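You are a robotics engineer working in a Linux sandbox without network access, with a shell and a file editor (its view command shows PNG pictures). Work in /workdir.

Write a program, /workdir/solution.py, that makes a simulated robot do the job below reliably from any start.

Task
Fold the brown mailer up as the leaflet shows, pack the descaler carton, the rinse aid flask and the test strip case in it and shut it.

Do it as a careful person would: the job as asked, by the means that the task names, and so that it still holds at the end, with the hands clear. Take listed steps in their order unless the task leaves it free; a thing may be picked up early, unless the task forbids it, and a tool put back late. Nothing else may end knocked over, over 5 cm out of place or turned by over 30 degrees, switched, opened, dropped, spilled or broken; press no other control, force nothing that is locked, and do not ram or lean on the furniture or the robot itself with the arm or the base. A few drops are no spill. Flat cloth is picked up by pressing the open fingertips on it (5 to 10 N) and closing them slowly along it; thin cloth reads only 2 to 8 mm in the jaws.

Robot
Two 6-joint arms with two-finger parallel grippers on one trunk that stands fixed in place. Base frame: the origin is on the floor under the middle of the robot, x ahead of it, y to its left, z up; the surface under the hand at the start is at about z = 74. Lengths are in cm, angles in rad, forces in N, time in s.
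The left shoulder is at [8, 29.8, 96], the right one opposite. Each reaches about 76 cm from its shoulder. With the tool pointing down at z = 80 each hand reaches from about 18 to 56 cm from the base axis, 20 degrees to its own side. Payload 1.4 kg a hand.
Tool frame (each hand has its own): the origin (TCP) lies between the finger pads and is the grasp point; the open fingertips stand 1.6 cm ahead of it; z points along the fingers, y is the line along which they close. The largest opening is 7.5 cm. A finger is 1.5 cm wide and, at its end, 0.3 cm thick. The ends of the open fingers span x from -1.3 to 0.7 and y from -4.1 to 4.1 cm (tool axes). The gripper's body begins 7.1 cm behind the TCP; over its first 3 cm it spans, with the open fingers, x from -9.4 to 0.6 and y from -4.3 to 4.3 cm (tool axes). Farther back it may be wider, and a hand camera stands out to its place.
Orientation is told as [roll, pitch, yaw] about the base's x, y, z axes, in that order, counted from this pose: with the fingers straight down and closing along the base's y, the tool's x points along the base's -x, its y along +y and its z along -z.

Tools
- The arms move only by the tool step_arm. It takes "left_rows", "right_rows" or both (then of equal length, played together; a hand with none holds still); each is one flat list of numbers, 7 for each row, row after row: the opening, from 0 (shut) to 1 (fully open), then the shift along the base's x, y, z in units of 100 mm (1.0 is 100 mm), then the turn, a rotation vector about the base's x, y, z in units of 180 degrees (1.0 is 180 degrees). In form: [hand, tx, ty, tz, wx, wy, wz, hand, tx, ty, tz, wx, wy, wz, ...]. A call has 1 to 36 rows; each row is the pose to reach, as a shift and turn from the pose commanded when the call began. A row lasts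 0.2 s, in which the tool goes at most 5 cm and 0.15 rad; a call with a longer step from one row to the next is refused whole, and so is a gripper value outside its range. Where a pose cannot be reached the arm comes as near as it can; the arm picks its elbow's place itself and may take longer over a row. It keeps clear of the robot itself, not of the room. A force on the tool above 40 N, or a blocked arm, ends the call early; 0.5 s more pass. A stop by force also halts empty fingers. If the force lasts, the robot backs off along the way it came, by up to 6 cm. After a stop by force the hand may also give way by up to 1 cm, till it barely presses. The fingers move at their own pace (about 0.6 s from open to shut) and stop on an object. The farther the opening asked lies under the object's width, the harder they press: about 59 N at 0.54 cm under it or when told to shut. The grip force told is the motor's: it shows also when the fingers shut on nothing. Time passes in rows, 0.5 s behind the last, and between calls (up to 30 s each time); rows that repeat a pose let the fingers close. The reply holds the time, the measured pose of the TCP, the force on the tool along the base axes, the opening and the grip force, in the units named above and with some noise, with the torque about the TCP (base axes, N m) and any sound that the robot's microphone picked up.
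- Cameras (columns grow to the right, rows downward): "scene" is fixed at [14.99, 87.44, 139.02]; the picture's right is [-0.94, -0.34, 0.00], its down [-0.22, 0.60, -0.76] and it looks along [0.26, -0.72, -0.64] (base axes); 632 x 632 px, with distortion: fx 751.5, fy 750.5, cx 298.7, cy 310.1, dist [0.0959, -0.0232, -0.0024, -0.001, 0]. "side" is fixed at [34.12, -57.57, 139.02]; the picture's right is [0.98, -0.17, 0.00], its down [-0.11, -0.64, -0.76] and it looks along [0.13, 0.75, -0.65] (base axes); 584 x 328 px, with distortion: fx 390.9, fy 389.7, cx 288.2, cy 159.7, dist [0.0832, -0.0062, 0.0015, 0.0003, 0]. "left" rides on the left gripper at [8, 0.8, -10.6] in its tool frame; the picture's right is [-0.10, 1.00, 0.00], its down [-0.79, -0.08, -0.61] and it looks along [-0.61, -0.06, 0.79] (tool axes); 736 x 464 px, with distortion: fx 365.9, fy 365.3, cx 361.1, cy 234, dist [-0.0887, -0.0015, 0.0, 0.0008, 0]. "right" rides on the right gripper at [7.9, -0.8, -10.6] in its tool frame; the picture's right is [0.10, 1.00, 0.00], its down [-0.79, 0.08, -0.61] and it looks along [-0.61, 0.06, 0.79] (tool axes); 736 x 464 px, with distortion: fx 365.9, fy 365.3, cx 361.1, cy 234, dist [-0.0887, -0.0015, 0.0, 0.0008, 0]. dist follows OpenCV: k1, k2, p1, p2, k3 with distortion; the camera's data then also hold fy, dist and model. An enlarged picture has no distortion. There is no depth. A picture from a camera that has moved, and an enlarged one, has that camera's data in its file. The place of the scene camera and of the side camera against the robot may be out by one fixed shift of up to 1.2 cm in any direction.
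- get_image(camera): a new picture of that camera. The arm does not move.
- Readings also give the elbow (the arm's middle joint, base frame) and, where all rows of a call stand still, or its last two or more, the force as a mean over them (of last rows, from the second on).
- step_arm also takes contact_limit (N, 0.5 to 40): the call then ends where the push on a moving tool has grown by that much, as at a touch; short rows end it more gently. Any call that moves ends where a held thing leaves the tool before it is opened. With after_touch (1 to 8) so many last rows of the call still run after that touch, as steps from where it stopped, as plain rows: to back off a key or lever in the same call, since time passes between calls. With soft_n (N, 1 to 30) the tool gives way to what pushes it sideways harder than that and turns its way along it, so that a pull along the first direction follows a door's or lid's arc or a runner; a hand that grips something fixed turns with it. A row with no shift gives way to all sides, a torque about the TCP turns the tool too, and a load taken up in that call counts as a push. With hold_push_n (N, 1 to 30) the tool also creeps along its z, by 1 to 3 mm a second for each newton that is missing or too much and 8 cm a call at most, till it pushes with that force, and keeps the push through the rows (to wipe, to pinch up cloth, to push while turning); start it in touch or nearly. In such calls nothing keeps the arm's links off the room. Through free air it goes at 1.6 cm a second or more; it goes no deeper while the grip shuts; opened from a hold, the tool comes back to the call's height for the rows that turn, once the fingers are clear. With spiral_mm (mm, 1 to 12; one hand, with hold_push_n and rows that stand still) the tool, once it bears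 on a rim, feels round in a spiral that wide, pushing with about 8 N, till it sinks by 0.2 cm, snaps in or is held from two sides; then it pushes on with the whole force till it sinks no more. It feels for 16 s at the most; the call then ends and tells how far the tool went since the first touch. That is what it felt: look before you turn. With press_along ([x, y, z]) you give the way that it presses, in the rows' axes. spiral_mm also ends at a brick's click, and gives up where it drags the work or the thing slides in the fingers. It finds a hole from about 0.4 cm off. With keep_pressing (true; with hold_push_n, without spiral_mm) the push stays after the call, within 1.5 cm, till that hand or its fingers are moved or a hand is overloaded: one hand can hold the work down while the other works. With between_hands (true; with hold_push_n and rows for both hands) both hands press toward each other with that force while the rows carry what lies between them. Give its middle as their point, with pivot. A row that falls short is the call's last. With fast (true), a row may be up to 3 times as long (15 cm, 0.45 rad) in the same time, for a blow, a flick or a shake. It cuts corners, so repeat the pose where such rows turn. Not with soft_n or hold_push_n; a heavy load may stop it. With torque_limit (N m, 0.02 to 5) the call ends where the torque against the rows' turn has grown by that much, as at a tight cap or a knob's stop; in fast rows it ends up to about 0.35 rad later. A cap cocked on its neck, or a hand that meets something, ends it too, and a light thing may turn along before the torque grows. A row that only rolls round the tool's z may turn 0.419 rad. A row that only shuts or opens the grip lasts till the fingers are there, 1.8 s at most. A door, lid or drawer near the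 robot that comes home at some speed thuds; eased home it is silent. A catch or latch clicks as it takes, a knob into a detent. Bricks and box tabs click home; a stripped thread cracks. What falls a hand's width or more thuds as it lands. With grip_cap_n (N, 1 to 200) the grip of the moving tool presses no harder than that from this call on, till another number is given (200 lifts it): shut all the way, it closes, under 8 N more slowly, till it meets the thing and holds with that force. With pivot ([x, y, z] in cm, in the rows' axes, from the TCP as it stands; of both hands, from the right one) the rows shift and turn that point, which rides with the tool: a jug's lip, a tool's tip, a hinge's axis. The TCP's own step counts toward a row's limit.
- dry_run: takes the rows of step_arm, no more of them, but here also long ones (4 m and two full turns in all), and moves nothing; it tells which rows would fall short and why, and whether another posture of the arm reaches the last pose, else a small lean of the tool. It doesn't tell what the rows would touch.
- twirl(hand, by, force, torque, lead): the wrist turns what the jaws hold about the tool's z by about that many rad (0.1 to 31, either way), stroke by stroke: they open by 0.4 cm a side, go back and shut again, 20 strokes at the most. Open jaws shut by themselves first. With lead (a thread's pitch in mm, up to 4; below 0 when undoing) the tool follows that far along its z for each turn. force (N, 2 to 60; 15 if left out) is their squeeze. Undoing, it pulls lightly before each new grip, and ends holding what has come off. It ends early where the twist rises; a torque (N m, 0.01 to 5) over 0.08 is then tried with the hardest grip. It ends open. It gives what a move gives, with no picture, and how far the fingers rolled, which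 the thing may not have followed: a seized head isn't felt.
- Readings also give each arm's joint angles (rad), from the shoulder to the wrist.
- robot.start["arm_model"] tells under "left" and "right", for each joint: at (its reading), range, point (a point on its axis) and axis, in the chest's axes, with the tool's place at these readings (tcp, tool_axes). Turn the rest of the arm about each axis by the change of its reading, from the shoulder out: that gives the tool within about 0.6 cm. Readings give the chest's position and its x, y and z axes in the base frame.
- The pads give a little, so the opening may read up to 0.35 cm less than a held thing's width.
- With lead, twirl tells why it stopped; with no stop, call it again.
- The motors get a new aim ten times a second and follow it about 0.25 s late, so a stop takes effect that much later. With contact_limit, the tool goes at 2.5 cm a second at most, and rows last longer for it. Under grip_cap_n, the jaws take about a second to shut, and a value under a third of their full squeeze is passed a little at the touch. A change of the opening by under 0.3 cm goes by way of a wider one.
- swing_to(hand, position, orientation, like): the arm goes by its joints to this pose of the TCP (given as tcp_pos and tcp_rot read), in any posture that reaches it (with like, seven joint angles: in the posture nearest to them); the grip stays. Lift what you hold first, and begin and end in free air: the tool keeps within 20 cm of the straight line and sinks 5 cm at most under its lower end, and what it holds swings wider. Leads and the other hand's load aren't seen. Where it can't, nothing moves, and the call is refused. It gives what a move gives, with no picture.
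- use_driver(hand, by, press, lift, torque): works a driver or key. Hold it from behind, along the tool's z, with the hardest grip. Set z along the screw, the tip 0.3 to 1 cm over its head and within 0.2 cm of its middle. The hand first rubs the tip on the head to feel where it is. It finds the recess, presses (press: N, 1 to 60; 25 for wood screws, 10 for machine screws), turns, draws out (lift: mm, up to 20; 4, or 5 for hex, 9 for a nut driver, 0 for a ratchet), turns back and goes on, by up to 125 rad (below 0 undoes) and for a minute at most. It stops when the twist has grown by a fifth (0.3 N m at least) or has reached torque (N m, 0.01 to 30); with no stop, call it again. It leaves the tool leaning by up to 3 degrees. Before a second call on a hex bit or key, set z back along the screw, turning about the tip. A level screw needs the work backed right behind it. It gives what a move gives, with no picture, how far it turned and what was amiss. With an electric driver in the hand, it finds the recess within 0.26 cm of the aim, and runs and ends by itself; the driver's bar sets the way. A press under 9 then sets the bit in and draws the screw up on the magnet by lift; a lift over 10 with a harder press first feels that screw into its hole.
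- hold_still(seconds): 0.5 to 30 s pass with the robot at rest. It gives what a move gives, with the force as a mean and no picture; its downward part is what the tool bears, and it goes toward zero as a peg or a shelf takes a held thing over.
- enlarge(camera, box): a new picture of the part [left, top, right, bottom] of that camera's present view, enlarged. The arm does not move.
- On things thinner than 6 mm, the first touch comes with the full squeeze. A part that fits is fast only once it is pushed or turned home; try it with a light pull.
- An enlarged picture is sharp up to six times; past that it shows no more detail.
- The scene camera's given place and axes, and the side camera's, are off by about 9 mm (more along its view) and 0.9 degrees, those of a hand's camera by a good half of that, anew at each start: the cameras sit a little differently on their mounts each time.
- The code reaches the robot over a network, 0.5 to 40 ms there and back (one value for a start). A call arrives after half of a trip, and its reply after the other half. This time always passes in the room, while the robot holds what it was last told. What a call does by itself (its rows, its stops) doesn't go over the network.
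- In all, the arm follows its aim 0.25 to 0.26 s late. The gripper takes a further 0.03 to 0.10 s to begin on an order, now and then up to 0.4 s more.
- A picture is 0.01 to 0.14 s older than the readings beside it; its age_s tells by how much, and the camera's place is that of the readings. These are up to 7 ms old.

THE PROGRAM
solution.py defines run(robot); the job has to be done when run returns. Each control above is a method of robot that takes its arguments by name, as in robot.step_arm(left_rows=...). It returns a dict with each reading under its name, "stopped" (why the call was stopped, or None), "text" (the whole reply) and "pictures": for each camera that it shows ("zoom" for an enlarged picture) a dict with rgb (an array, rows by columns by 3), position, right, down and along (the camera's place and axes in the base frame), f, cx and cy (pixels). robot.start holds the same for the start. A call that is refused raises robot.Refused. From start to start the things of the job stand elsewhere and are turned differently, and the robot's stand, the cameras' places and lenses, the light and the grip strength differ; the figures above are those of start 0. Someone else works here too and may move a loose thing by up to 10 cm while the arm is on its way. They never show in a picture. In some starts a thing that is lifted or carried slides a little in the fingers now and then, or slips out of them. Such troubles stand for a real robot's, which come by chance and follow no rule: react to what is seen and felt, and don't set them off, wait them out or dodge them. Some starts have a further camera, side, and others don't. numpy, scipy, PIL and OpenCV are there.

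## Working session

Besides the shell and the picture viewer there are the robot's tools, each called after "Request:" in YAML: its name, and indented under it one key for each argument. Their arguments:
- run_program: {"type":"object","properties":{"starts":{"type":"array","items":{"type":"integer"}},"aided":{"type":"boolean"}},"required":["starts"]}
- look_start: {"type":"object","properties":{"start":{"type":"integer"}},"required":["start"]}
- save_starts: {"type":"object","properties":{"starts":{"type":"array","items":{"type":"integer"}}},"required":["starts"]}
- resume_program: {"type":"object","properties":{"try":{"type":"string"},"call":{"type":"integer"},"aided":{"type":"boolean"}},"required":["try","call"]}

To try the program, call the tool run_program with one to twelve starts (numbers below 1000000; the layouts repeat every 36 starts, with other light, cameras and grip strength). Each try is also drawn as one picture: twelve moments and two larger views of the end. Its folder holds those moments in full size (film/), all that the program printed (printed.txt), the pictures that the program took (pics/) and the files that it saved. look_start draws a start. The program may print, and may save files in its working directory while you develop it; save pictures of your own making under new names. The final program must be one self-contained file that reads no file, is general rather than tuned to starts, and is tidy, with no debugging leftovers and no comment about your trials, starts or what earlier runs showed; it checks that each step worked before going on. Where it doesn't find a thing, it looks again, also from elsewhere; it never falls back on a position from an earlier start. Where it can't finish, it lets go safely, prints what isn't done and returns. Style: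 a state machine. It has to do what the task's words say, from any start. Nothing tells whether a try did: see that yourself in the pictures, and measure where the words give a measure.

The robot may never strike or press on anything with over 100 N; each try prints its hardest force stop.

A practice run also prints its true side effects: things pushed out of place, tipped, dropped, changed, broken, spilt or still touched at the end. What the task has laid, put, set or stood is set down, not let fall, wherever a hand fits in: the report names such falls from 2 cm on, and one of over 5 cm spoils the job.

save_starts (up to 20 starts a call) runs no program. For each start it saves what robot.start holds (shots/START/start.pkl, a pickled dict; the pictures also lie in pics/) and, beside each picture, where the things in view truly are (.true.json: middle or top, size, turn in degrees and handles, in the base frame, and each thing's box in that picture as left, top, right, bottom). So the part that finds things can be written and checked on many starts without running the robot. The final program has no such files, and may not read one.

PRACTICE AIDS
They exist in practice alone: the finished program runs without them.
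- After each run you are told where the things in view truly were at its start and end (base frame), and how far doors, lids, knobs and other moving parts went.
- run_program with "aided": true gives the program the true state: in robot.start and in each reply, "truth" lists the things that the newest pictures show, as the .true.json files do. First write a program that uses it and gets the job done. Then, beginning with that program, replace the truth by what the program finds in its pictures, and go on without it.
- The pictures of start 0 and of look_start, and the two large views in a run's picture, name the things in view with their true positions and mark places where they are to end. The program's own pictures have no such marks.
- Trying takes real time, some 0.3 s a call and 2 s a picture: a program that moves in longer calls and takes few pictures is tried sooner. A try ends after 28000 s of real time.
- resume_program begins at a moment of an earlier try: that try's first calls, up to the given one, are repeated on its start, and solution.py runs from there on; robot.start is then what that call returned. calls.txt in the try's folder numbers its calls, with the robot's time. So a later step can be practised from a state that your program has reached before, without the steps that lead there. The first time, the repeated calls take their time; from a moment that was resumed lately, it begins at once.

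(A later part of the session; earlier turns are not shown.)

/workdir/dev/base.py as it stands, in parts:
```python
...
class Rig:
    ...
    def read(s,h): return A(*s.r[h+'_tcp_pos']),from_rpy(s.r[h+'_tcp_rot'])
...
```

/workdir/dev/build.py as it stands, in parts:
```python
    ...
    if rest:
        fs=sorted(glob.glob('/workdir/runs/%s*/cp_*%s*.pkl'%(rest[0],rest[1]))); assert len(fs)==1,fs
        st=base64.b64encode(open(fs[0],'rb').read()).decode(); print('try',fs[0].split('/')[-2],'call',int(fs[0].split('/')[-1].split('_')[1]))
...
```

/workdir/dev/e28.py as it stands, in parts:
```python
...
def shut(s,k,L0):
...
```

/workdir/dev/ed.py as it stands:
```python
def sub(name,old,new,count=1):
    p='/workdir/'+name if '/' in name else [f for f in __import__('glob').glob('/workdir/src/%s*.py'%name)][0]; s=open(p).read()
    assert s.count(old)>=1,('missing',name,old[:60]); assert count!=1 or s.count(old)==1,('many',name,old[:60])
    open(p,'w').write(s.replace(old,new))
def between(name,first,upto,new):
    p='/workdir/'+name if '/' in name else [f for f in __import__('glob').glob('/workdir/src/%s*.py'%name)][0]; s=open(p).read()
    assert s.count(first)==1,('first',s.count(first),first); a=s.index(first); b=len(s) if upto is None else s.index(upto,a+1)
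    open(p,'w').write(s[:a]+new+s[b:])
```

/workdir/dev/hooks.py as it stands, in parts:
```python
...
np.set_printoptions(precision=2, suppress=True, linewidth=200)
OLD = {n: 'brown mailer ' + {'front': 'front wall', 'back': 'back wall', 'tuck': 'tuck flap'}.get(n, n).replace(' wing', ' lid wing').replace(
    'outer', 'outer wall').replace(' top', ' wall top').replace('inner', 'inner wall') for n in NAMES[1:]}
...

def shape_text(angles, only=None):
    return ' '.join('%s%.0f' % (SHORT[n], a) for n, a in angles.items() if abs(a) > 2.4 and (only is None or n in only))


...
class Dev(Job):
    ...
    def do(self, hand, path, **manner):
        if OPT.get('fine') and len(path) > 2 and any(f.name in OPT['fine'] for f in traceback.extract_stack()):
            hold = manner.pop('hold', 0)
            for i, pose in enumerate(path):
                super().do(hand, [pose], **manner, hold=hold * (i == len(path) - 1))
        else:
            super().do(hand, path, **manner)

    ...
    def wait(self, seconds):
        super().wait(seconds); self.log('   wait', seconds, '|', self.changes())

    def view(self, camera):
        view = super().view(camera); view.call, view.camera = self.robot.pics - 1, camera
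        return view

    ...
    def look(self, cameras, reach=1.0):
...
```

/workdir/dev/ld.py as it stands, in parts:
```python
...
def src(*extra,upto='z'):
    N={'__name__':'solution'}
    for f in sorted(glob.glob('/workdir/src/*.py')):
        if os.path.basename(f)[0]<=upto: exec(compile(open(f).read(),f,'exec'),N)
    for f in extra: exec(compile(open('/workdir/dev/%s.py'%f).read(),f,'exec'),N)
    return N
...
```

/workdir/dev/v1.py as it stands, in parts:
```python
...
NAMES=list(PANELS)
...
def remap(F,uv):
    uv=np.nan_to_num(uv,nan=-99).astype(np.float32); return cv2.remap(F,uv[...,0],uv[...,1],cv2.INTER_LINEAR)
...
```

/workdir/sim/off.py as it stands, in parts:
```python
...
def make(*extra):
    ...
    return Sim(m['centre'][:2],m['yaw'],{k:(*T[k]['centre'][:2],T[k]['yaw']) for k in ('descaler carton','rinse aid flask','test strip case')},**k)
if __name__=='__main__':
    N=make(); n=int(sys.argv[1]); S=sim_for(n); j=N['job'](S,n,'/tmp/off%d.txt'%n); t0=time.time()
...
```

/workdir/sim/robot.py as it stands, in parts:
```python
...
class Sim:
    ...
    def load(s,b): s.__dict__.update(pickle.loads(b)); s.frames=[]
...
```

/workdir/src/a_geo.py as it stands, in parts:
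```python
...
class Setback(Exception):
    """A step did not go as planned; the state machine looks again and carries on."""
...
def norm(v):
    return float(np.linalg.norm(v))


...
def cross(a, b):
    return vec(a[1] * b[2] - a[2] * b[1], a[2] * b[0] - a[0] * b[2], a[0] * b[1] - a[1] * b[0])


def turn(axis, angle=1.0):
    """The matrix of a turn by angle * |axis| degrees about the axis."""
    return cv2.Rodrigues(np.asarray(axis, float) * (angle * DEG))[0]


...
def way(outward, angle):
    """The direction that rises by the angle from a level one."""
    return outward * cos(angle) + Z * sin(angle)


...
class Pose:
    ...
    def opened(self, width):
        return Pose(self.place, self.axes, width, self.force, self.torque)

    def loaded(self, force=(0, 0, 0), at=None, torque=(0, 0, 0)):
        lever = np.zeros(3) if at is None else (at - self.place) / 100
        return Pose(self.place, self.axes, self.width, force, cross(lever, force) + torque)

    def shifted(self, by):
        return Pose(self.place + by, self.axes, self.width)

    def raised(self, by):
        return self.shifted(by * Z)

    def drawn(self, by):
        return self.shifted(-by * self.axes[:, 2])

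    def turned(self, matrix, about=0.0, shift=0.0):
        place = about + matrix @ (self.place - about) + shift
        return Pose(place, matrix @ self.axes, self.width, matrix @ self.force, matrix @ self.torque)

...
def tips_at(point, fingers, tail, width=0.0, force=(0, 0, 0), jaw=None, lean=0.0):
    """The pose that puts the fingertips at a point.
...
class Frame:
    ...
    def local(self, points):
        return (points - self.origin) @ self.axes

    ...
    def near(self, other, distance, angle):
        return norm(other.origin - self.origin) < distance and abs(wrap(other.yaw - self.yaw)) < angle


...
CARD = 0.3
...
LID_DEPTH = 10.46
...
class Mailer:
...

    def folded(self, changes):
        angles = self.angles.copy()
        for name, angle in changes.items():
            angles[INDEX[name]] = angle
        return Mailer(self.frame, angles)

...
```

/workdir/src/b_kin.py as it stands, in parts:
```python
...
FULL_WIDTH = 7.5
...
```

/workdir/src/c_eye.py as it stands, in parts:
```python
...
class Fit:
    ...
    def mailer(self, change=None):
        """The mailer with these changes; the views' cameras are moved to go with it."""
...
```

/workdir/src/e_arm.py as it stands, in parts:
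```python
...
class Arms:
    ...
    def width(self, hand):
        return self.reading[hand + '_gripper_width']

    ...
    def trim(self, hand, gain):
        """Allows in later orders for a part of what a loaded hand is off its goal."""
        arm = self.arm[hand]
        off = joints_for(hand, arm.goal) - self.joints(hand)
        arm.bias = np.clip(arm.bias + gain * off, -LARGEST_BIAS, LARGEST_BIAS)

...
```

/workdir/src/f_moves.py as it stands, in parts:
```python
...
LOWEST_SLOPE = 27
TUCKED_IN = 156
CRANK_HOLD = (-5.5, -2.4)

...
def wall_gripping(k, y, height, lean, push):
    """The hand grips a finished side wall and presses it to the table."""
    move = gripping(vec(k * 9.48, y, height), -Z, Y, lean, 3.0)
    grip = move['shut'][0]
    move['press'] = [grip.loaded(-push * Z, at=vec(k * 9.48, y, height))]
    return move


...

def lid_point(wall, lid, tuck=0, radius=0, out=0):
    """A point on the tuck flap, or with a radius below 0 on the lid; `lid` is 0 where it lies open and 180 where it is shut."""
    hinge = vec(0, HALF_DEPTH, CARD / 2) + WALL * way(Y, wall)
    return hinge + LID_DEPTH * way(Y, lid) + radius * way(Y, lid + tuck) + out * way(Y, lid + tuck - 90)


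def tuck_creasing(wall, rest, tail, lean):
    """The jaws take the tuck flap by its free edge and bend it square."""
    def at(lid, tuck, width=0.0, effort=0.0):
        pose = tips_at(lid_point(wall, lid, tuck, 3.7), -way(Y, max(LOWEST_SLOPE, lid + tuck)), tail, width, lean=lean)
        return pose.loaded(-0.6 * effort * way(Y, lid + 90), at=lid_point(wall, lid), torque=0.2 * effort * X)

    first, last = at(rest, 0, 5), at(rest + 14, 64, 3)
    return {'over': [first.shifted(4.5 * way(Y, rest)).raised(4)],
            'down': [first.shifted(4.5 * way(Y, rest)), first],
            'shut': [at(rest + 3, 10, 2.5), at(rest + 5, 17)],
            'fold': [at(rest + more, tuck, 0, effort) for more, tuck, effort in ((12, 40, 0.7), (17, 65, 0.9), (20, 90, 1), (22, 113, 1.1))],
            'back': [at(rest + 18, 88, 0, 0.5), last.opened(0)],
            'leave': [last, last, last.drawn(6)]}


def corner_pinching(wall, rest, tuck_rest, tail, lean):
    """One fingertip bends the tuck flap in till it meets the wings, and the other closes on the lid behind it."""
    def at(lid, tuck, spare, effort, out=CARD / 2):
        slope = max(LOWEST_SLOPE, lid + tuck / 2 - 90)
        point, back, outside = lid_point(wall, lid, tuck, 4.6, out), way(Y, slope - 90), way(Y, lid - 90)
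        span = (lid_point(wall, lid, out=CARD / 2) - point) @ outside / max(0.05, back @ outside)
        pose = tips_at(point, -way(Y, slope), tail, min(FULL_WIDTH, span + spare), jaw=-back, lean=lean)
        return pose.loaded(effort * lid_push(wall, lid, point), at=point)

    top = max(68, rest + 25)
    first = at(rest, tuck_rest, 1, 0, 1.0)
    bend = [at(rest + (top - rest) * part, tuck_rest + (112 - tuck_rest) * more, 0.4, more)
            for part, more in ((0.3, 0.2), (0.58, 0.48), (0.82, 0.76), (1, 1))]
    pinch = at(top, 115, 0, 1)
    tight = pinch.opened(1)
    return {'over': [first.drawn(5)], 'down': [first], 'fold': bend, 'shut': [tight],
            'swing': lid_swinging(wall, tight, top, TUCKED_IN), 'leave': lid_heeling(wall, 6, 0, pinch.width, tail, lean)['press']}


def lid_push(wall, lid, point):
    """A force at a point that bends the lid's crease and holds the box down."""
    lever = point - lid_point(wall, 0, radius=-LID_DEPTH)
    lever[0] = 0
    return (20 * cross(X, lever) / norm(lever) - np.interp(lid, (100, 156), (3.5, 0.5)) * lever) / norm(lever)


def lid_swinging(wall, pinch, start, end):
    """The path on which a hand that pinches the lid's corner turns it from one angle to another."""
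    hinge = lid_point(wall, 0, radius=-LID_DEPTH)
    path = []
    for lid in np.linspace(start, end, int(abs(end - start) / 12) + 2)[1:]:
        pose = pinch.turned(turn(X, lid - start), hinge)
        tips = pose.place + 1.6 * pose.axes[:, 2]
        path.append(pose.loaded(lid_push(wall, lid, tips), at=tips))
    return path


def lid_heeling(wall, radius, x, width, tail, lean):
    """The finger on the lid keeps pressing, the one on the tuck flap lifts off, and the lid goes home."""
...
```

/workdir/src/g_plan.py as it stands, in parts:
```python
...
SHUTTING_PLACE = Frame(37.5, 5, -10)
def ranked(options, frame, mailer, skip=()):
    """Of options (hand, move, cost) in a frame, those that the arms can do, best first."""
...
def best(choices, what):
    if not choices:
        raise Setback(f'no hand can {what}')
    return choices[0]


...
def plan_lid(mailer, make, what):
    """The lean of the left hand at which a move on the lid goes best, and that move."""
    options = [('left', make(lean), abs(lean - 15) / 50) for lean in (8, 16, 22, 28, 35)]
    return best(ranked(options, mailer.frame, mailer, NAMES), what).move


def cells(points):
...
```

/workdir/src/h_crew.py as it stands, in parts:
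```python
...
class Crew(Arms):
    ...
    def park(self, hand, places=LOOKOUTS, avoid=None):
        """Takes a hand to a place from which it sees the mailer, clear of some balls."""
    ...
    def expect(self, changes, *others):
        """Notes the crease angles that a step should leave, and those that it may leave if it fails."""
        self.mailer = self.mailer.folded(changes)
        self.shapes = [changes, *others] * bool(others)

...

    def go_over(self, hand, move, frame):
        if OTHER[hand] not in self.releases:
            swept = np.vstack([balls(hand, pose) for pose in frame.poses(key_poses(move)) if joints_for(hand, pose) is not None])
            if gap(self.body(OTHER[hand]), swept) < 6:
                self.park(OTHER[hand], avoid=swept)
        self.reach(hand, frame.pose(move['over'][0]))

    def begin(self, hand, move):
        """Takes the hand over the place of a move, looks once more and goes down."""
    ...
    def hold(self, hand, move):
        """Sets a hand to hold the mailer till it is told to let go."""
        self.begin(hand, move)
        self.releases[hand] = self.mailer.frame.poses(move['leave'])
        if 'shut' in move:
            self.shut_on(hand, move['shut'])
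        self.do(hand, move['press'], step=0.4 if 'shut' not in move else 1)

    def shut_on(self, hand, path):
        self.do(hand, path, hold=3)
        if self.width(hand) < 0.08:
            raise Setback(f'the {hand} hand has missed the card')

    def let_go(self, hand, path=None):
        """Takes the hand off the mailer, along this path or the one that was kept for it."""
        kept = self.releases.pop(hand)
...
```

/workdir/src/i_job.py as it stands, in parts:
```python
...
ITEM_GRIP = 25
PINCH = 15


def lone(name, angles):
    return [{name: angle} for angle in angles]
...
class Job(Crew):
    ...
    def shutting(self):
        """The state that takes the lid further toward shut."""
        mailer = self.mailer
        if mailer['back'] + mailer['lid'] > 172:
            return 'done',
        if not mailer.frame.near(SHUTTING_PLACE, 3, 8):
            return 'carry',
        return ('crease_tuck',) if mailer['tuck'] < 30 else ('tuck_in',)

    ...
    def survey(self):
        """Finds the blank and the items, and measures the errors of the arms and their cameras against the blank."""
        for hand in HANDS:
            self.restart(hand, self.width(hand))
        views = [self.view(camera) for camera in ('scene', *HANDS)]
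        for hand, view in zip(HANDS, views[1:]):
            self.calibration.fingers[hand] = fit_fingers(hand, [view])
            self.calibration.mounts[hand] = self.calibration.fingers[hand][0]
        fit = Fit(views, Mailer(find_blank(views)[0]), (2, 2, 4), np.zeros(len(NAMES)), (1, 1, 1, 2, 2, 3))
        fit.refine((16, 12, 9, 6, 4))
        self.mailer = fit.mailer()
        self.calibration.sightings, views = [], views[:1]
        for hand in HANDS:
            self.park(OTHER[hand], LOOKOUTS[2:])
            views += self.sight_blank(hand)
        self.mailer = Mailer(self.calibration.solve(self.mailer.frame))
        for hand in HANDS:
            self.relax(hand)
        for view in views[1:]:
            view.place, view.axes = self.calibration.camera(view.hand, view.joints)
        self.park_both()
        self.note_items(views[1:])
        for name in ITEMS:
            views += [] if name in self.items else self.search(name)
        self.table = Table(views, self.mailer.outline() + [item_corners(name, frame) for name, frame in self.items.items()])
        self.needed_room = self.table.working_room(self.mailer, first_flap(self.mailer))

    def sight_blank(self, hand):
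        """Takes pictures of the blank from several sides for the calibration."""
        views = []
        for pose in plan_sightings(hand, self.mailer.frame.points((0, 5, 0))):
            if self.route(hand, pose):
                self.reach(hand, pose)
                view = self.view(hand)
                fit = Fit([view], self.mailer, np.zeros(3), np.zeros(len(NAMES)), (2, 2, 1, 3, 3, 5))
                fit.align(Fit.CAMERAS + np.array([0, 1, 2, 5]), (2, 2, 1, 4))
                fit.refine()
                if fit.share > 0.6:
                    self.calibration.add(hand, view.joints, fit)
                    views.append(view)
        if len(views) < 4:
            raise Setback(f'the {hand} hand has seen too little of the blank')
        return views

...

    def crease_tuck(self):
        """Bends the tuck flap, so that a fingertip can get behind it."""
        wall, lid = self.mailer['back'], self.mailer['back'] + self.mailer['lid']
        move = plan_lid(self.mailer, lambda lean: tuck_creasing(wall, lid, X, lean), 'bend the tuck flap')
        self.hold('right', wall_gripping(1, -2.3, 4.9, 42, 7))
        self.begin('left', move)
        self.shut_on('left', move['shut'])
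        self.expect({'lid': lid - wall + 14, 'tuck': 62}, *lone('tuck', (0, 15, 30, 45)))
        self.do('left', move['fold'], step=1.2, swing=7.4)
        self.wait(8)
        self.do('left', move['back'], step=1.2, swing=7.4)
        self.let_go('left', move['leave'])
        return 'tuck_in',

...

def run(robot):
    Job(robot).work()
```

```bash
cd /workdir; cat src/d_cal.py | sed -n 40,111p; sed -n 60,145p src/b_kin.py
```

```text
        line = lookup(light, pixels[:, None] + normals[:, None] * np.arange(-reach - 1, reach + 2)[None, :, None])
        return pixels, normals, line[:, 2:] - line[:, :-2]

    def rates(change, normals):
        per_cm = view.pixel_rates(points, normals)
        return -np.c_[per_cm, np.cross(points - view.place, per_cm) * DEG]

    _, normals, rise = outline(np.zeros(6), 60)
    rise = cv2.blur(cv2.dilate(np.clip(rise, -0.1, 0.2), np.ones((1, 3))), (5, 1))
    sideways = np.arange(-1.5, 1.51, 0.1)
    shifts = np.array(list(product(sideways, sideways, np.arange(-1.2, 1.21, 0.2)))) @ view.axes.T
    moves = np.clip(np.rint(shifts @ rates(np.zeros(6), normals)[:, :3].T).astype(int) + 60, 0, 120)
    change = np.r_[shifts[rise[np.arange(len(points)), moves].sum(1).argmax()], 0, 0, 0]
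    for reach in (8, 5, 4, 3, 3):
        _, normals, rise = outline(change, reach)
        offsets, heights = peaks(rise, reach)
        step, information = robust_step(rates(change, normals), offsets, 0.5 * (heights > 0.05), reach * 0.7,
                                        MOUNT_SPREAD ** -2, change)
        change = change + step
    view.place, view.axes = kept
    return change, information


def root(information, floor):
    """Weights for residuals with this information, plus noise of the given size in each."""
    covariance = np.linalg.inv(information + 1e-3 * np.eye(len(floor))) + np.diag(floor ** 2)
    return np.linalg.cholesky(np.linalg.inv(covariance)).T


class Calibration:
    """Each joint's zero error and each hand camera's true seat."""

    def __init__(self):
        self.offsets = {hand: np.zeros(6) for hand in HANDS}
        self.mounts = {hand: np.zeros(6) for hand in HANDS}
        self.sightings = []
        self.fingers = {}

    def camera(self, hand, read_joints):
        pose = pose_at(hand, read_joints + self.offsets[hand])
        place, axes = mounted(hand, self.mounts[hand])
        return pose.place + pose.axes @ place, pose.axes @ axes

    def add(self, hand, read_joints, fit):
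        """Keeps where the camera stood against the blank, as the fit found it."""
        frame, view = fit.mailer().frame, fit.views[0]
        weights = root(fit.information[Fit.CAMERAS:, Fit.CAMERAS:], CAMERA_SPREAD)
        pivot = view.place + 14 * view.axes[:, 2]
        self.sightings.append((hand, read_joints, frame.local(pivot), frame.axes.T @ view.axes, weights))

    def solve(self, frame):
        """Finds the errors that agree best with all sightings; returns the blank's frame."""
        spread = np.r_[5, 5, 10, np.tile(np.r_[OFFSET_SPREAD, MOUNT_SPREAD], 2)]

        def apply(unknowns):
            for hand, part in zip(HANDS, unknowns[3:].reshape(2, 12)):
                self.offsets[hand], self.mounts[hand] = part[:6] * DEG, part[6:]
            return Frame(*(frame.origin[:2] + unknowns[:2]), frame.yaw + unknowns[2])

        def misfit(unknowns):
            blank, parts = apply(unknowns), [unknowns / spread]
            for hand, joints, pivot, axes, weights in self.sightings:
                place, seen = self.camera(hand, joints)
                error = weights @ np.r_[place + 14 * seen[:, 2] - blank.points(pivot), turn_of(seen @ (blank.axes @ axes).T)]
                parts.append(error / (1 + error @ error / 30) ** 0.4)
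            for hand, (mount, information) in self.fingers.items():
                parts.append(root(information, vec(0.03, 0.03, 0.03, 0.1, 0.1, 0.1)) @ (self.mounts[hand] - mount))
            return np.concatenate(parts)

        return apply(least_squares(misfit, np.zeros(len(spread)), max_nfev=15).x)




def joint_torques(hand, q, pose):
    """The joint torques that exert the pose's force and torque."""
    k = SIGN[hand]
    shoulder, elbow, fore, wrist, direction = arm_points(hand, q)
    across = cross(Z, direction(np.pi / 2))
    tilt_axis = -k * direction(q[1] + q[2] + q[3] - np.pi / 2)
    joints = ((arm_base(hand), k * Z), (shoulder, across), (elbow, across), (fore, across),
              (wrist, tilt_axis), (wrist, k * pose.axes[:, 2]))
    return vec(*(axis @ (cross((pose.place - point) / 100, pose.force) + pose.torque) for point, axis in joints))


def joint_room(q):
    """How far the joints are from their limits, and the arm from being stretched out."""
    if q is None:
        return -9.0
    return min((q - LOWER).min(), (UPPER - q).min(), (q[2] - ELBOW_SET - 0.3) / 2)


FINGER_BALLS = np.array([(-0.2, 0.2, 0.7, 0.9), (-1.2, 0.3, -1.7, 1.8), (-1.4, 0.9, -4.6, 2.2),
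                         (-5, 0.7, -5, 1.8), (-8, 0.3, -6, 1.5)])
BODY_BALLS = np.array([(x, y, -8, 2.0) for x in (-1, -7.8) for y in (-2.8, 0, 2.8)]
                      + [(-4.4, y, -8.8, 2.2) for y in (-3.4, 3.4)]
                      + [(-4.4, 0, z, 3.3) for z in (-11.5, -15.5, -19)]
                      + [(1, 0, -13, 1), (4.5, 0, -12.5, 1), (8.5, 0, -11.3, 1.9)])
FINGERS = 2 * len(FINGER_BALLS)
SHOULDERS = np.array([(7, y, 95, 6.5) for y in (-30, 30)])


def balls(hand, pose, q=None):
    """Rows (x, y, z, radius) of balls that fill the fingers, the hand and the arm."""
    q = joints_for(hand, pose) if q is None else q
    finger = FINGER_BALLS + (0, pose.width / 2, 0, 0)
    tool = np.vstack([finger, finger * (1, -1, 1, 1), BODY_BALLS])
    tool[:, :3] = pose.place + tool[:, :3] @ pose.axes.T
    shoulder, elbow, fore, wrist, direction = arm_points(hand, q)
    knee = elbow + 6 * direction(q[1] + q[2] - np.pi / 2)
    arm = [(*(wrist + 4.5 * direction(q[1] + q[2] + q[3] - np.pi / 2)), 3.8), (*fore, 4.6)]
    arm += [(*(knee + (fore - knee) * part), 4.0) for part in (0.82, 0.65, 0.45, 0.25, 0.05)]
    arm += [(*(shoulder + (elbow - shoulder) * part), 4.6) for part in (1.0, 0.75, 0.5)]
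    return np.vstack([tool, arm])


def gap(these, those):
    return (cdist(these[:, :3], those[:, :3]) - these[:, None, 3] - those[None, :, 3]).min()


def platform_room(body):
    """The clearance of a hand and its forearm from the robot's stand, and of the hand from the shoulders and the trunk."""
    low, hand = body[:-3], body[:FINGERS + len(BODY_BALLS)]
    return min((np.hypot(np.maximum(low[:, 0] - 15, 0), np.maximum(low[:, 2] - 89, 0)) - low[:, 3]).min(),
               gap(hand, SHOULDERS), (hand[:, 0] - hand[:, 3]).min() - 2)


def table_room(body):
    return (body[FINGERS:, 2] - body[FINGERS:, 3]).min() - TABLE


def ease(hand, path):
    """How easily the hand follows the path (it can if above 0), and the balls that it sweeps."""
    worst, swept = 1.0, []
    for pose in path:
        q = joints_for(hand, pose)
        worst = min(worst, (joint_room(q) - 0.03) / 0.25)
        if worst < 0:
            return worst - 1, None
        swept.append(balls(hand, pose, q))
        worst = min(worst, (min(platform_room(swept[-1]), table_room(swept[-1])) - 0.8) / 3)
        if norm(pose.force) > 5:
            give = joint_torques(hand, q, pose) / STIFFNESS
            ordered = np.clip(q + give, LOWER, UPPER)
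            order = balls(hand, pose_at(hand, ordered, pose.width), ordered)
            worst = min(worst, (platform_room(order) - 0.5) / 2)
            if norm(pose.force) > 13:
                worst = min(worst, (LARGEST_GIVE - np.abs(give).max()) / 0.04)
    return worst, np.vstack(swept)


def joint_path(hand, start, goal):
    """The poses on the way from one pose to another when all joints move evenly."""
    first, last = joints_for(hand, start), joints_for(hand, goal)
    count = int(max(np.abs(last - first).max() / 0.11, norm(goal.place - start.place) / 3.5)) + 1
    return [pose_at(hand, first + (last - first) * (i + 1) / count, goal.width) for i in range(count)]
```

```bash
cd /workdir; sim/run - <<'E'
from ed import *
between('f',"def tuck_creasing(","def corner_pinching(",'''def tuck_creasing(wall, rest, tuck_rest, lean):
    """The jaws take the tuck flap by its free edge and bend it well past square."""
    def at(lid, tuck, width=0.0, effort=0.0):
        pose = tips_at(lid_point(wall, lid, tuck, 3.7), -way(Y, max(LOWEST_SLOPE, lid + tuck)), X, width, lean=lean)
        return pose.loaded(-0.6 * effort * way(Y, lid + 90), at=lid_point(wall, lid), torque=0.2 * effort * X)

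    first, last = at(rest, tuck_rest, 5), at(max(rest, 17), 64, 3)
    before = first.shifted(4.5 * way(Y, rest + tuck_rest))
    return {'over': [before.raised(4)],
            'down': [before, first],
            'shut': [at(rest + 3, max(tuck_rest, 10), 2.5), at(rest + 5, max(tuck_rest, 17))],
            'fold': [at(*stage) for stage in ((16, 45, 0, 0.7), (21, 67, 0, 0.9), (24, 90, 0, 1), (26, 113, 0, 1.1))],
            'back': [at(22, 88, 0, 0.5), last.opened(0)],
            'leave': [last, last, last.drawn(6)]}


''')
between('f',"def corner_pinching(","def lid_point" if False else "def lid_push(",'''def corner_pinching(wall, rest, tuck_rest, lean):
    """One fingertip bends the tuck flap in till it meets the wings and the other closes on the lid behind it.

    Held so, the lid is swung till the flap is inside the front wall.
    """
    def at(lid, tuck, spare, effort, out=CARD / 2):
        slope = max(LOWEST_SLOPE, lid + tuck / 2 - 90)
        point, back, outside = lid_point(wall, lid, tuck, 4.6, out), way(Y, slope - 90), way(Y, lid - 90)
        span = (lid_point(wall, lid, out=CARD / 2) - point) @ outside / max(0.05, back @ outside)
        pose = tips_at(point, -way(Y, slope), X, min(FULL_WIDTH, span + spare), jaw=-back, lean=lean)
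        return pose.loaded(effort * lid_push(wall, lid, point), at=point)

    def swung(lid):
        pose = pinch.turned(turn(X, lid - top), lid_point(wall, 0, radius=-LID_DEPTH))
        tips = pose.place + 1.6 * pose.axes[:, 2]
        return pose.loaded(lid_push(wall, lid, tips), at=tips)

    top = max(PINCHED_AT, rest + 25)
    first, pinch = at(rest, tuck_rest, 1, 0, 1.0), at(top, 115, 0, 1).opened(1)
    return {'over': [first.drawn(5)],
            'down': [first],
            'fold': [at(rest + (top - rest) * part, tuck_rest + (112 - tuck_rest) * more, 0.4, more)
                     for part, more in ((0.3, 0.2), (0.58, 0.48), (0.82, 0.76), (1, 1))],
            'shut': [pinch],
            'swing': [swung(lid) for lid in np.linspace(top, TUCKED_IN, int((TUCKED_IN - top) / 15) + 2)[1:]],
            'leave': lid_pressing(wall, TUCKED_IN, 5, lean)['press']}


''')
s=open('src/f_moves.py').read()
s=s[:s.index('def lid_push(')]+'''def lid_push(wall, lid, point):
    """A force at a point that bends the lid's crease and holds the box down."""
    lever = (point - lid_point(wall, 0, radius=-LID_DEPTH)) * (0, 1, 1)
    moment, inward = (np.interp(lid, (70, 110, TUCKED_IN), values) for values in ((11, 13, 16), (4, 3.5, 0.5)))
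    return (moment * cross(X, lever) / norm(lever) - inward * lever) / norm(lever)


def lid_pressing(wall, rest, pinch, lean):
    """From a pinch of this width, the finger on the tuck flap lifts off and the one on the lid presses it home."""
    def at(lid, slope, width, push, out=CARD / 2):
        point = lid_point(wall, lid, 0, -0.93 * pinch, out)
        return tips_at(point, -way(Y, slope), X, width, -push * Z, Y, lean)

    return {'over': [at(rest, 90, FULL_WIDTH, 0, 6)],
            'down': [at(rest, 90, FULL_WIDTH, 0, 1)],
            'lift': [at(rest + 1, 112, pinch + 0.6, 2.5), at(rest + 2, 100, pinch + 1, 2.5), at(rest + 5, 90, pinch + 2.5, 3)],
            'press': [at(171, 90, FULL_WIDTH, 5), at(180, 90, FULL_WIDTH, 8), at(181, 90, FULL_WIDTH, 11)],
            'leave': [at(180, 90, FULL_WIDTH, 0, out) for out in (0.3, 2, 8)]}
'''
open('src/f_moves.py','w').write(s)
sub('f',"TUCKED_IN = 156\n","PINCHED_AT = 68\nTUCKED_IN = 156\n")
sub('g','''    """The lean of the left hand at which a move on the lid goes best, and that move."""
    options = [('left', make(lean), abs(lean - 15) / 50) for lean in (8, 16, 22, 28, 35)]
    return best(ranked(options, mailer.frame, mailer, NAMES), what).move''','''    """The lean of the left hand at which a move on the lid goes best, and that move."""
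    moves = {lean: make(mailer['back'], mailer.lid, mailer['tuck'], lean) for lean in (8, 16, 22, 28, 35)}
    options = [('left', move, abs(lean - 15) / 50) for lean, move in moves.items()]
    chosen = best(ranked(options, mailer.frame, mailer, NAMES), what).move
    return next((lean, move) for lean, move in moves.items() if move is chosen)''')
sub('a','''    def folded(self, changes):''','''    @property
    def lid(self):
        """The lid's angle to the table: 0 where it lies open and 180 where it is shut."""
        return self['back'] + self['lid']

    def folded(self, changes):''')
sub('f','''or with a radius below 0 on the lid; `lid` is 0 where it lies open and 180 where it is shut."""''','''or with a radius below 0 on the lid; `lid` is the lid's angle to the table."""''')
between('i',"    def crease_tuck(self):","def run(robot):",'''    def expect_lid(self, lid, tuck):
        wall = self.mailer['back']
        self.expect({'lid': lid - wall, 'tuck': tuck}, *({'lid': lid - wall, 'tuck': tuck} for lid, tuck in LID_SHAPES))

    def crease_tuck(self):
        """Bends the tuck flap, so that a fingertip can get behind it."""
        _, move = plan_lid(self.mailer, tuck_creasing, 'bend the tuck flap')
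        self.hold('right', wall_gripping(1, -2.3, 4.9, 42, 7))
        self.begin('left', move)
        self.shut_on('left', move['shut'])
        self.expect_lid(16, 64)
        self.do('left', move['fold'], step=1.2, swing=7.4)
        self.wait(8)
        self.do('left', move['back'], step=1.2, swing=7.4)
        self.let_go('left', move['leave'])
        self.let_go('right')

    def tuck_in(self):
        """Pinches the tuck flap against the wings, swings the lid till the flap is inside the front wall and presses it shut."""
        lean, move = plan_lid(self.mailer, corner_pinching, 'shut the lid')
        if self.mailer.lid < 45:
            self.hold('right', wall_gripping(1, -2.3, 4.9, 42, 7))
        self.begin('left', move)
        self.expect_lid(45, 66)
        self.arm['left'].cap = PINCH
        self.follow('left', move['fold'])
        self.do('left', move['shut'], hold=5)
        self.check_pinch()
        if 'right' in self.releases:
            self.let_go('right')
        self.park('right')
        self.expect_lid(100, 68)
        self.follow('left', move['swing'])
        self.check_pinch()
        move = lid_pressing(self.mailer['back'], TUCKED_IN, self.width('left'), lean)
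        self.do('left', move['lift'], step=0.5, swing=4)
        self.press_home(move)

    def check_pinch(self):
        """The jaws stay well apart only while they hold the tuck flap against the wings."""
        if self.width('left') < 2:
            raise Setback('the lid has slipped out of the pinch')

    def press_lid(self):
        """Presses home a lid whose tuck flap is in already."""
        _, move = plan_lid(self.mailer, lambda wall, lid, _, lean: lid_pressing(wall, lid, 3, lean), 'press the lid')
        self.begin('left', move)
        self.press_home(move)

    def press_home(self, move):
        self.expect_lid(181, 86)
        self.do('left', move['press'], step=0.5)
        self.wait(10)
        self.let_go('left', move['leave'])


''')
sub('i','''        if mailer['back'] + mailer['lid'] > 172:
            return 'done',
        if not mailer.frame.near(SHUTTING_PLACE, 3, 8):
            return 'carry',
        return ('crease_tuck',) if mailer['tuck'] < 30 else ('tuck_in',)''','''        if mailer.lid > 175:
            return 'done',
        if mailer.lid > 135:
            return 'press_lid',
        if mailer.lid > 45:
            return 'tuck_in',
        if not mailer.frame.near(SHUTTING_PLACE, 3, 8):
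            return 'carry',
        return ('crease_tuck',) if mailer['tuck'] < 54 else ('tuck_in',)''')
sub('i',"PINCH = 15\n","PINCH = 15\nLID_SHAPES = ([(lid, tuck) for lid in (4, 16) for tuck in (0, 20, 40, 62)] + [(lid, 66) for lid in range(28, 130, 10)]\n              + [(120, 35), (150, 106), (160, 102), (170, 94), (181, 86)])\n")
sub('h','''    def go_over(self''','''    def follow(self, hand, path):
        """Takes a loaded hand along a path, allowing at each pose for what it is off."""
        for pose in path:
            self.do(hand, [pose], step=1)
            self.trim(hand, 0.5)

    def go_over(self''')
E
cat dev/v1.py | head -40; cat dev/ld.py
```

```text
HALF=0.15
def mirrored(p,sx=1,sy=1):
    q=[(sx*x,sy*y) for x,y in p]; return q if sx*sy>0 else q[::-1]
def both(p): return p+mirrored(p,-1)
EAR=[(9.49,5.68),(14.2,5.68),(14.62,6.08),(14.62,10.5),(12.1,11.95),(9.49,12.18)]
WING=[(8.72,12.57),(9.9,12.7),(11.0,13.1),(12.9,14.6),(14.7,16.85),(14.72,19.9),(8.72,22.05)]
PANELS={'base':(None,(0,0),(0,0),both([(9.82,-5.39),(9.82,5.39)])),
 'front wall':('base',(0,-5.39),(-1,0),both([(9.49,-12.3),(9.49,-5.39)])),
 'back wall':('base',(0,5.39),(1,0),both([(9.49,5.39),(9.49,12.3)])),
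 'lid':('back wall',(0,12.3),(1,0),both([(8.72,12.3),(8.72,22.76)])),
 'tuck flap':('lid',(0,22.76),(1,0),both([(8.35,22.76),(8.35,26.6),(7.6,28.3),(5.9,29.0)]))}
for nm,k in (('right',1),('left',-1)):
    PANELS[nm+' front ear']=('front wall',(k*9.49,0),(0,-k),mirrored(EAR,k,-1))
    PANELS[nm+' back ear']=('back wall',(k*9.49,0),(0,-k),mirrored(EAR,k))
    PANELS[nm+' lid wing']=('lid',(k*8.72,0),(0,-k),mirrored(WING,k))
    PANELS[nm+' outer wall']=('base',(k*9.82,0),(0,-k),mirrored([(9.82,-5.5),(16.73,-5.5),(16.73,5.5),(9.82,5.5)],k))
    PANELS[nm+' wall top']=(nm+' outer wall',(k*16.73,0),(0,-k),mirrored([(16.73,-5.13),(17.41,-5.13),(17.41,5.13),(16.73,5.13)],k))
    PANELS[nm+' inner wall']=(nm+' wall top',(k*17.41,0),(0,-k),mirrored([(17.41,-5.13),(24.3,-4.82),(24.3,4.82),(17.41,5.13)],k))
NAMES=list(PANELS)
def edge_points(gap=0.45):
    out=[]
    def add(i,poly,skip):
        for a,b in zip(poly,poly[1:]+poly[:1]):
            a,b=A(*a),A(*b); L=np.linalg.norm(b-a); t=(b-a)/L; n=max(1,int(L/gap))
            for u in (np.arange(n)+0.5)/n:
                p=a+(b-a)*u
                if not skip(p,A(t[1],-t[0])): out.append((i,*p,t[1],-t[0]))
    polys=[np.array(v[3],np.float32) for v in PANELS.values()]
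    for i,(n,v) in enumerate(PANELS.items()):
        kin=[j for j,m in enumerate(NAMES) if m==v[0] or PANELS[m][0]==n]
        add(i,v[3],lambda p,o:any(cv2.pointPolygonTest(polys[j],tuple(p+0.05*o),False)>0 for j in kin) or (n=='front wall' and abs(p[0])<1.2) or ('inner' in n and abs(o[0])>0.9 and 1.5<abs(p[1])<4.1))
    for sx in (1,-1):
        for sy in (1,-1): add(0,mirrored([(9.1,1.7),(9.1,3.95),(9.55,3.95),(9.55,1.7)],sx,sy),lambda p,o:False)
    out=np.array(out); return out[:,0].astype(int),out[:,1:3],out[:,3:5]
E_PANEL,E_AT,E_OUT=edge_points()
def panel_frames(angle):
    R=np.empty((len(NAMES),3,3)); t=np.empty((len(NAMES),3)); R[0]=np.eye(3); t[0]=(0,0,HALF)
    for i,n in enumerate(NAMES[1:],1):
        par,pv,ax,_=PANELS[n]; j=NAMES.index(par); pv=A(*pv,0); Q=cv2.Rodrigues(A(*ax,0)*angle[i]*D)[0]
        R[i]=R[j]@Q; t[i]=t[j]+R[j]@(pv-Q@pv)
"""loads the src files into one namespace"""
import glob,os,sys,pickle,json,time
import numpy as np
np.set_printoptions(precision=2,suppress=True,linewidth=170)
def src(*extra,upto='z'):
    N={'__name__':'solution'}
    for f in sorted(glob.glob('/workdir/src/*.py')):
        if os.path.basename(f)[0]<=upto: exec(compile(open(f).read(),f,'exec'),N)
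    for f in extra: exec(compile(open('/workdir/dev/%s.py'%f).read(),f,'exec'),N)
    return N
def start(n): return pickle.load(open('/workdir/shots/%d/start.pkl'%n,'rb'))
```

```bash
cd /workdir; ls runs/070_start7/pics | tail -4; cat runs/070_start7/pics/$(ls runs/070_start7/pics | grep json | tail -1) | head -c 600; echo; for r in runs/06[0-9]* runs/07*; do echo -n "$(basename $r):$(ls $r | grep -c ^look_) "; done; ls /tmp/*.py
```

```text
575_left.json
575_left.png
576_right.json
576_right.png
{"position": [22.98, -35.02, 104.24], "right": [-0.879, 0.4762, 0.0241], "down": [0.1764, 0.2779, 0.9442], "along": [0.443, 0.8343, -0.3284], "f": 365.9, "cx": 361.1, "cy": 234.0, "fy": 365.3, "dist": [-0.0887, -0.0015, 0.0, 0.0008, 0], "model": "radial", "age_s": 0.054}
060_start0:0 061_start0:0 062_start1:0 062_start3:10 062_start7:50 063_start7:3 064_start1:39 064_start3:10 064_start7:54 065_start7:21 066_start7:2 067_start7:3 068_start7:17 069_start7:3 070_start7:8 071_start7:9 /tmp/a.py
/tmp/a1.py
/tmp/a2.py
/tmp/a3.py
/tmp/a4.py
/tmp/a5.py
/tmp/a6.py
/tmp/a7.py
/tmp/b.py
/tmp/c.py
/tmp/c1.py
/tmp/c2.py
/tmp/d.py
/tmp/t.py
/tmp/t1.py
/tmp/t2.py
/tmp/t2h.py
/tmp/t3.py
/tmp/t4.py
```

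```bash
cd /workdir; ls runs/071_start7/pics | grep png | tr '\n' ' ' | cut -c1-700; echo; ls runs/064_start3/pics | grep png | tr '\n' ' ' | cut -c1-300; echo; sim/run - <<'E'
from ld import *
N=src('hooks')
for r in ('071_start7','064_start3'):
  for f in sorted(glob.glob('runs/%s/look_*.pkl'%r))[:3]:
    d=N['thaw'](open(f,'rb').read()); print(f,d['calls'],d['first'],d['n'],d['cameras'])
E
grep -n -m3 get_image runs/071_start7/calls.txt; tail -3 runs/071_start7/calls.txt
```

```text
581_right.png 582_scene.png 583_left.png 584_right.png 587_scene.png 588_left.png 589_right.png 599_scene.png 600_left.png 601_right.png 603_scene.png 604_left.png 605_right.png 612_scene.png 613_right.png 614_left.png 629_right.png 630_left.png 631_scene.png 633_scene.png 634_right.png 635_left.png 647_scene.png 648_left.png 649_right.png 667_scene.png 668_left.png 669_right.png 

000_left.png 000_right.png 000_scene.png 000_side.png 003_scene.png 004_left.png 005_right.png 009_left.png 012_left.png 014_left.png 017_left.png 019_left.png 021_left.png 025_right.png 028_right.png 030_right.png 032_right.png 035_right.png 037_right.png 042_scene.png 043_left.png 044_right.png 04

runs/071_start7/look_0528.pkl {'scene': 0, 'left': 1, 'right': 2} 0 528 ['left', 'right']
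runs/071_start7/look_0533.pkl {'scene': 3, 'left': 4, 'right': 5} 3 533 ['right']
runs/071_start7/look_0545.pkl {'scene': 6, 'left': 7, 'right': 8} 6 545 ['left', 'right']
runs/064_start3/look_0036.pkl {'scene': 15, 'left': 16, 'right': 17} 15 36 ['left', 'right']
runs/064_start3/look_0052.pkl {'scene': 20, 'left': 21, 'right': 22} 20 52 ['left', 'right']
runs/064_start3/look_0061.pkl {'scene': 25, 'left': 26, 'right': 27} 25 61 ['left', 'right']
3:3 1.5 s get_image
4:4 1.6 s get_image
5:5 1.7 s get_image
611 925.3 s get_image
612 925.3 s get_image
613 925.4 s get_image
```

```bash
cd /workdir; cat > dev/vb.py <<'E'
"""vision bench on recorded looks.  cases(N,'064_start1',..) ; python dev/vb.py RUN.. [-d N]"""
from ld import *
import cv2
def picture(f):
    p=json.load(open(f[:-3]+'json')); p['rgb']=cv2.imread(f)[...,::-1].copy(); return p
def cases(N,*runs,kind='look'):
    for r in runs:
      for R in sorted(glob.glob('/workdir/runs/%s*'%r)):
        files=sorted((f for f in glob.glob(R+'/pics/*.png') if not os.path.basename(f).startswith('000')),key=lambda f:int(os.path.basename(f).split('_')[0]))
        D=[N['thaw'](open(f,'rb').read()) for f in sorted(glob.glob(R+'/%s_*.pkl'%kind))]
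        ok=lambda o:all(i+o<len(files) and files[i+o].endswith(c+'.png') for d in D for c,i in d['calls'].items())
        o=next((o for o in range(5) if ok(o)),None)
        if o is None: print('no match',R); continue
        for d in D:
            d['run']=os.path.basename(R); d['files']={c:files[i+o] for c,i in d['calls'].items()}; yield d
class Bot:
    def __init__(s,d): s.d=d; s.start=d['reading']; s.Refused=Exception
    def get_image(s,camera): return {'pictures':{camera:picture(s.d['files'][camera])}}
def crew(N,d):
    j=N['Job'](Bot(d)); j.calibration.__dict__.update(d['calibration'].__dict__); j.mailer,j.shapes=d.get('guess'),d.get('shapes'); return j
def true(N,d):
    T=d['truth']; m=T['brown mailer']
    return N['Mailer'](N['Frame'](*(np.array(m['centre'][:2])+d['shift'][:2]),m['yaw']),[0]+[T.get(N['OLD'][n],{}).get('now',0) for n in N['NAMES'][1:]])
def overlay(N,view,mailer,f):
    p=picture(f); h,w=p['rgb'].shape[:2]; K=np.array([(p['f'],0,p['cx']),(0,p.get('fy',p['f']),p['cy']),(0,0,1)]); K2=np.array([(view.f,0,view.centre[0]),(0,view.f,view.centre[1]),(0,0,1)])
    im=cv2.remap(p['rgb'][...,::-1],*cv2.initUndistortRectifyMap(K,np.array(p.get('dist',np.zeros(5)),float),None,K2,(w+48,h+48),cv2.CV_32FC1),1)
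    im=(255*(im/255)**0.7).astype(np.uint8); im[view.clear==0]=im[view.clear==0]*0.7+np.array([40,0,0]); e=N['Edges'](view,mailer)
    for q,fr in zip(e.pixels,e.free): cv2.circle(im,tuple(np.int32(q*8)),8,(0,255,0) if fr else (255,0,255),-1,shift=3)
    return im
def sheet(ims,out,cols=2,w=700):
    ims=[cv2.resize(i,(w,int(w*i.shape[0]/i.shape[1]))) for i in ims]; H=min(max(i.shape[0] for i in ims),int(w*.66))
    ims=[np.pad(i[max(0,(i.shape[0]-H)//2):][:H],((0,max(0,H-i.shape[0])),(0,0),(0,0))) for i in ims]; ims+=[ims[0]*0]*(-len(ims)%cols)
    cv2.imwrite(out,np.vstack([np.hstack(ims[i:i+cols]) for i in range(0,len(ims),cols)]))
def offs(N,m,t):
    d=t.frame.local(m.frame.origin); off={n:m[n]-t[n] for n in N['NAMES'][1:]}
    for h in N['HANDS']: off[h+' inner']+=off.pop(h+' top')
    yaw=N['wrap'](m.frame.yaw-t.frame.yaw)
    return max(np.hypot(*d[:2])/0.8,abs(yaw)/3.5,max(map(abs,off.values()))/9),'(%.1f %.1f %.0f) %s'%(d[0],d[1],yaw,N['shape_text']({k:v for k,v in off.items() if abs(v)>4}))
if __name__=='__main__':
    N=src('hooks'); fits=[]; loc=N['locate']; N['locate']=lambda *a:(fits.append(loc(*a)),fits[-1])[1]
    a=sys.argv[1:]; draw=[int(x) for x in a[a.index('-d')+1:]] if '-d' in a else None; ims=[]; n=0; shares=[]
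    for d in cases(N,*(a[:a.index('-d')] if draw else a)):
        if draw and d['n'] not in draw: continue
        j=crew(N,d); fits.clear(); failed=False
        try: j.look([c for c in d['cameras'] if c!='scene'],d['reach'])
        except N['Setback']: failed=True
        fit=fits[0] if failed else fits[-1]; bad,text=offs(N,fit.mailer(),true(N,d)); n+=1; shares.append(fit.share)
        if failed or bad>1 or draw or fit.share<0.65: print(d['run'],d['n'],d['where'][:22],''.join(c[0] for c in d['cameras']),'FAILED'*failed,'share %.2f sup %d'%(fit.share,fit.support),text)
        if draw: ims+=[overlay(N,v,fit.mailer(),d['files'][v.hand]) for v in fit.views]
    print(n,'looks; share',np.percentile(shares,[5,25,50,75]))
    if ims: sheet(ims,'/workdir/view/v.png')
E
time sim/run dev/vb.py 064 065 066 067 068 069 070 071
```

```text
064_start1 58 pry>begin:959 l  share 0.76 sup 57 (-0.8 -0.5 -3) 
064_start1 110 inspect:855 lr  share 0.87 sup 697 (0.1 0.2 -1) lw13
064_start1 184 inspect:855 lr  share 0.78 sup 792 (0.2 0.2 -1) lbe11 rbe11 rw5
064_start1 244 hold>begin:970 r  share 0.60 sup 183 (0.5 -0.1 -1) 
064_start1 250 fold>begin:971 l FAILED share 0.40 sup 90 (0.7 0.2 -1) 
064_start7 128 inspect:855 lr  share 0.78 sup 686 (-0.0 0.1 2) lfe10 rfe10
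064_start7 257 inspect:855 lr  share 0.73 sup 804 (-0.1 0.3 1) lbe13 rbe13 rw5
064_start7 262 carry>begin:988 l  share 0.62 sup 241 (0.4 -0.0 0) 
064_start7 299 twist_ears>begin:18 r  share 0.74 sup 158 (-0.0 0.4 1) B-5 rw11
064_start7 325 twist_ears>begin:18 l  share 0.64 sup 250 (0.2 -0.2 0) 
064_start7 404 inspect:855 lr  share 0.78 sup 891 (-0.1 0.4 1) ri-42
064_start7 444 hold>begin:33 l  share 0.62 sup 221 (-0.0 -0.1 0) ri-7
064_start7 520 carry>begin:988 l  share 0.65 sup 220 (0.1 0.0 1) 
065_start7 401 inspect:855 lr  share 0.78 sup 897 (-0.1 0.3 1) ri-40
065_start7 437 inspect:855 lr  share 0.75 sup 825 (-0.2 0.3 2) rfe21 rbe16 ri-12
065_start7 473 inspect:855 lr  share 0.77 sup 834 (0.0 0.1 2) F-11 rfe-8
065_start7 510 inspect:855 lr  share 0.79 sup 885 (-0.1 0.4 1) rfe5 ri-14
065_start7 514 hold>begin:33 l  share 0.66 sup 230 (0.0 -0.0 1) rfe5 ri-14
065_start7 525 roll>begin:36 r  share 0.71 sup 227 (0.1 0.4 2) rfe4 ri-12
067_start7 410 inspect:867 lr  share 0.80 sup 774 (-0.1 0.2 1) ro-8 ri29
068_start7 510 hold>begin:44 l  share 0.62 sup 220 (-0.0 -0.1 1) 
068_start7 553 inspect:866 lr  share 0.71 sup 825 (-0.2 0.3 2) ro-12 ri-32
070_start7 424 pry>begin:972 l  share 0.60 sup 113 (-0.3 -0.4 0) rbe-7 ri-5
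070_start7 451 roll>begin:49 l FAILED share 0.34 sup 129 (-0.2 -0.0 1) rbe-5 ri-6
071_start7 558 crease_tuck>begin:255 l  share 0.60 sup 86 (-0.7 0.7 3) rfe-5
071_start7 579 tuck_in>begin:271 l  share 0.63 sup 58 (-0.4 0.1 2) 
166 looks; share [0.63 0.74 0.81 0.87]
real	0m25.710s
user	0m24.664s
sys	0m0.369s
```

```bash
cd /workdir; sim/run dev/vb.py 064_start1 070 071 -d 250 451 558 579
```

```text
064_start1 250 fold>begin:971 l FAILED share 0.40 sup 90 (0.7 0.2 -1) 
070_start7 451 roll>begin:49 l FAILED share 0.34 sup 129 (-0.2 -0.0 1) rbe-5 ri-6
071_start7 558 crease_tuck>begin:255 l  share 0.60 sup 86 (-0.7 0.7 3) rfe-5
071_start7 579 tuck_in>begin:271 l  share 0.63 sup 58 (-0.4 0.1 2) 
4 looks; share [0.35 0.39 0.5  0.61]
```

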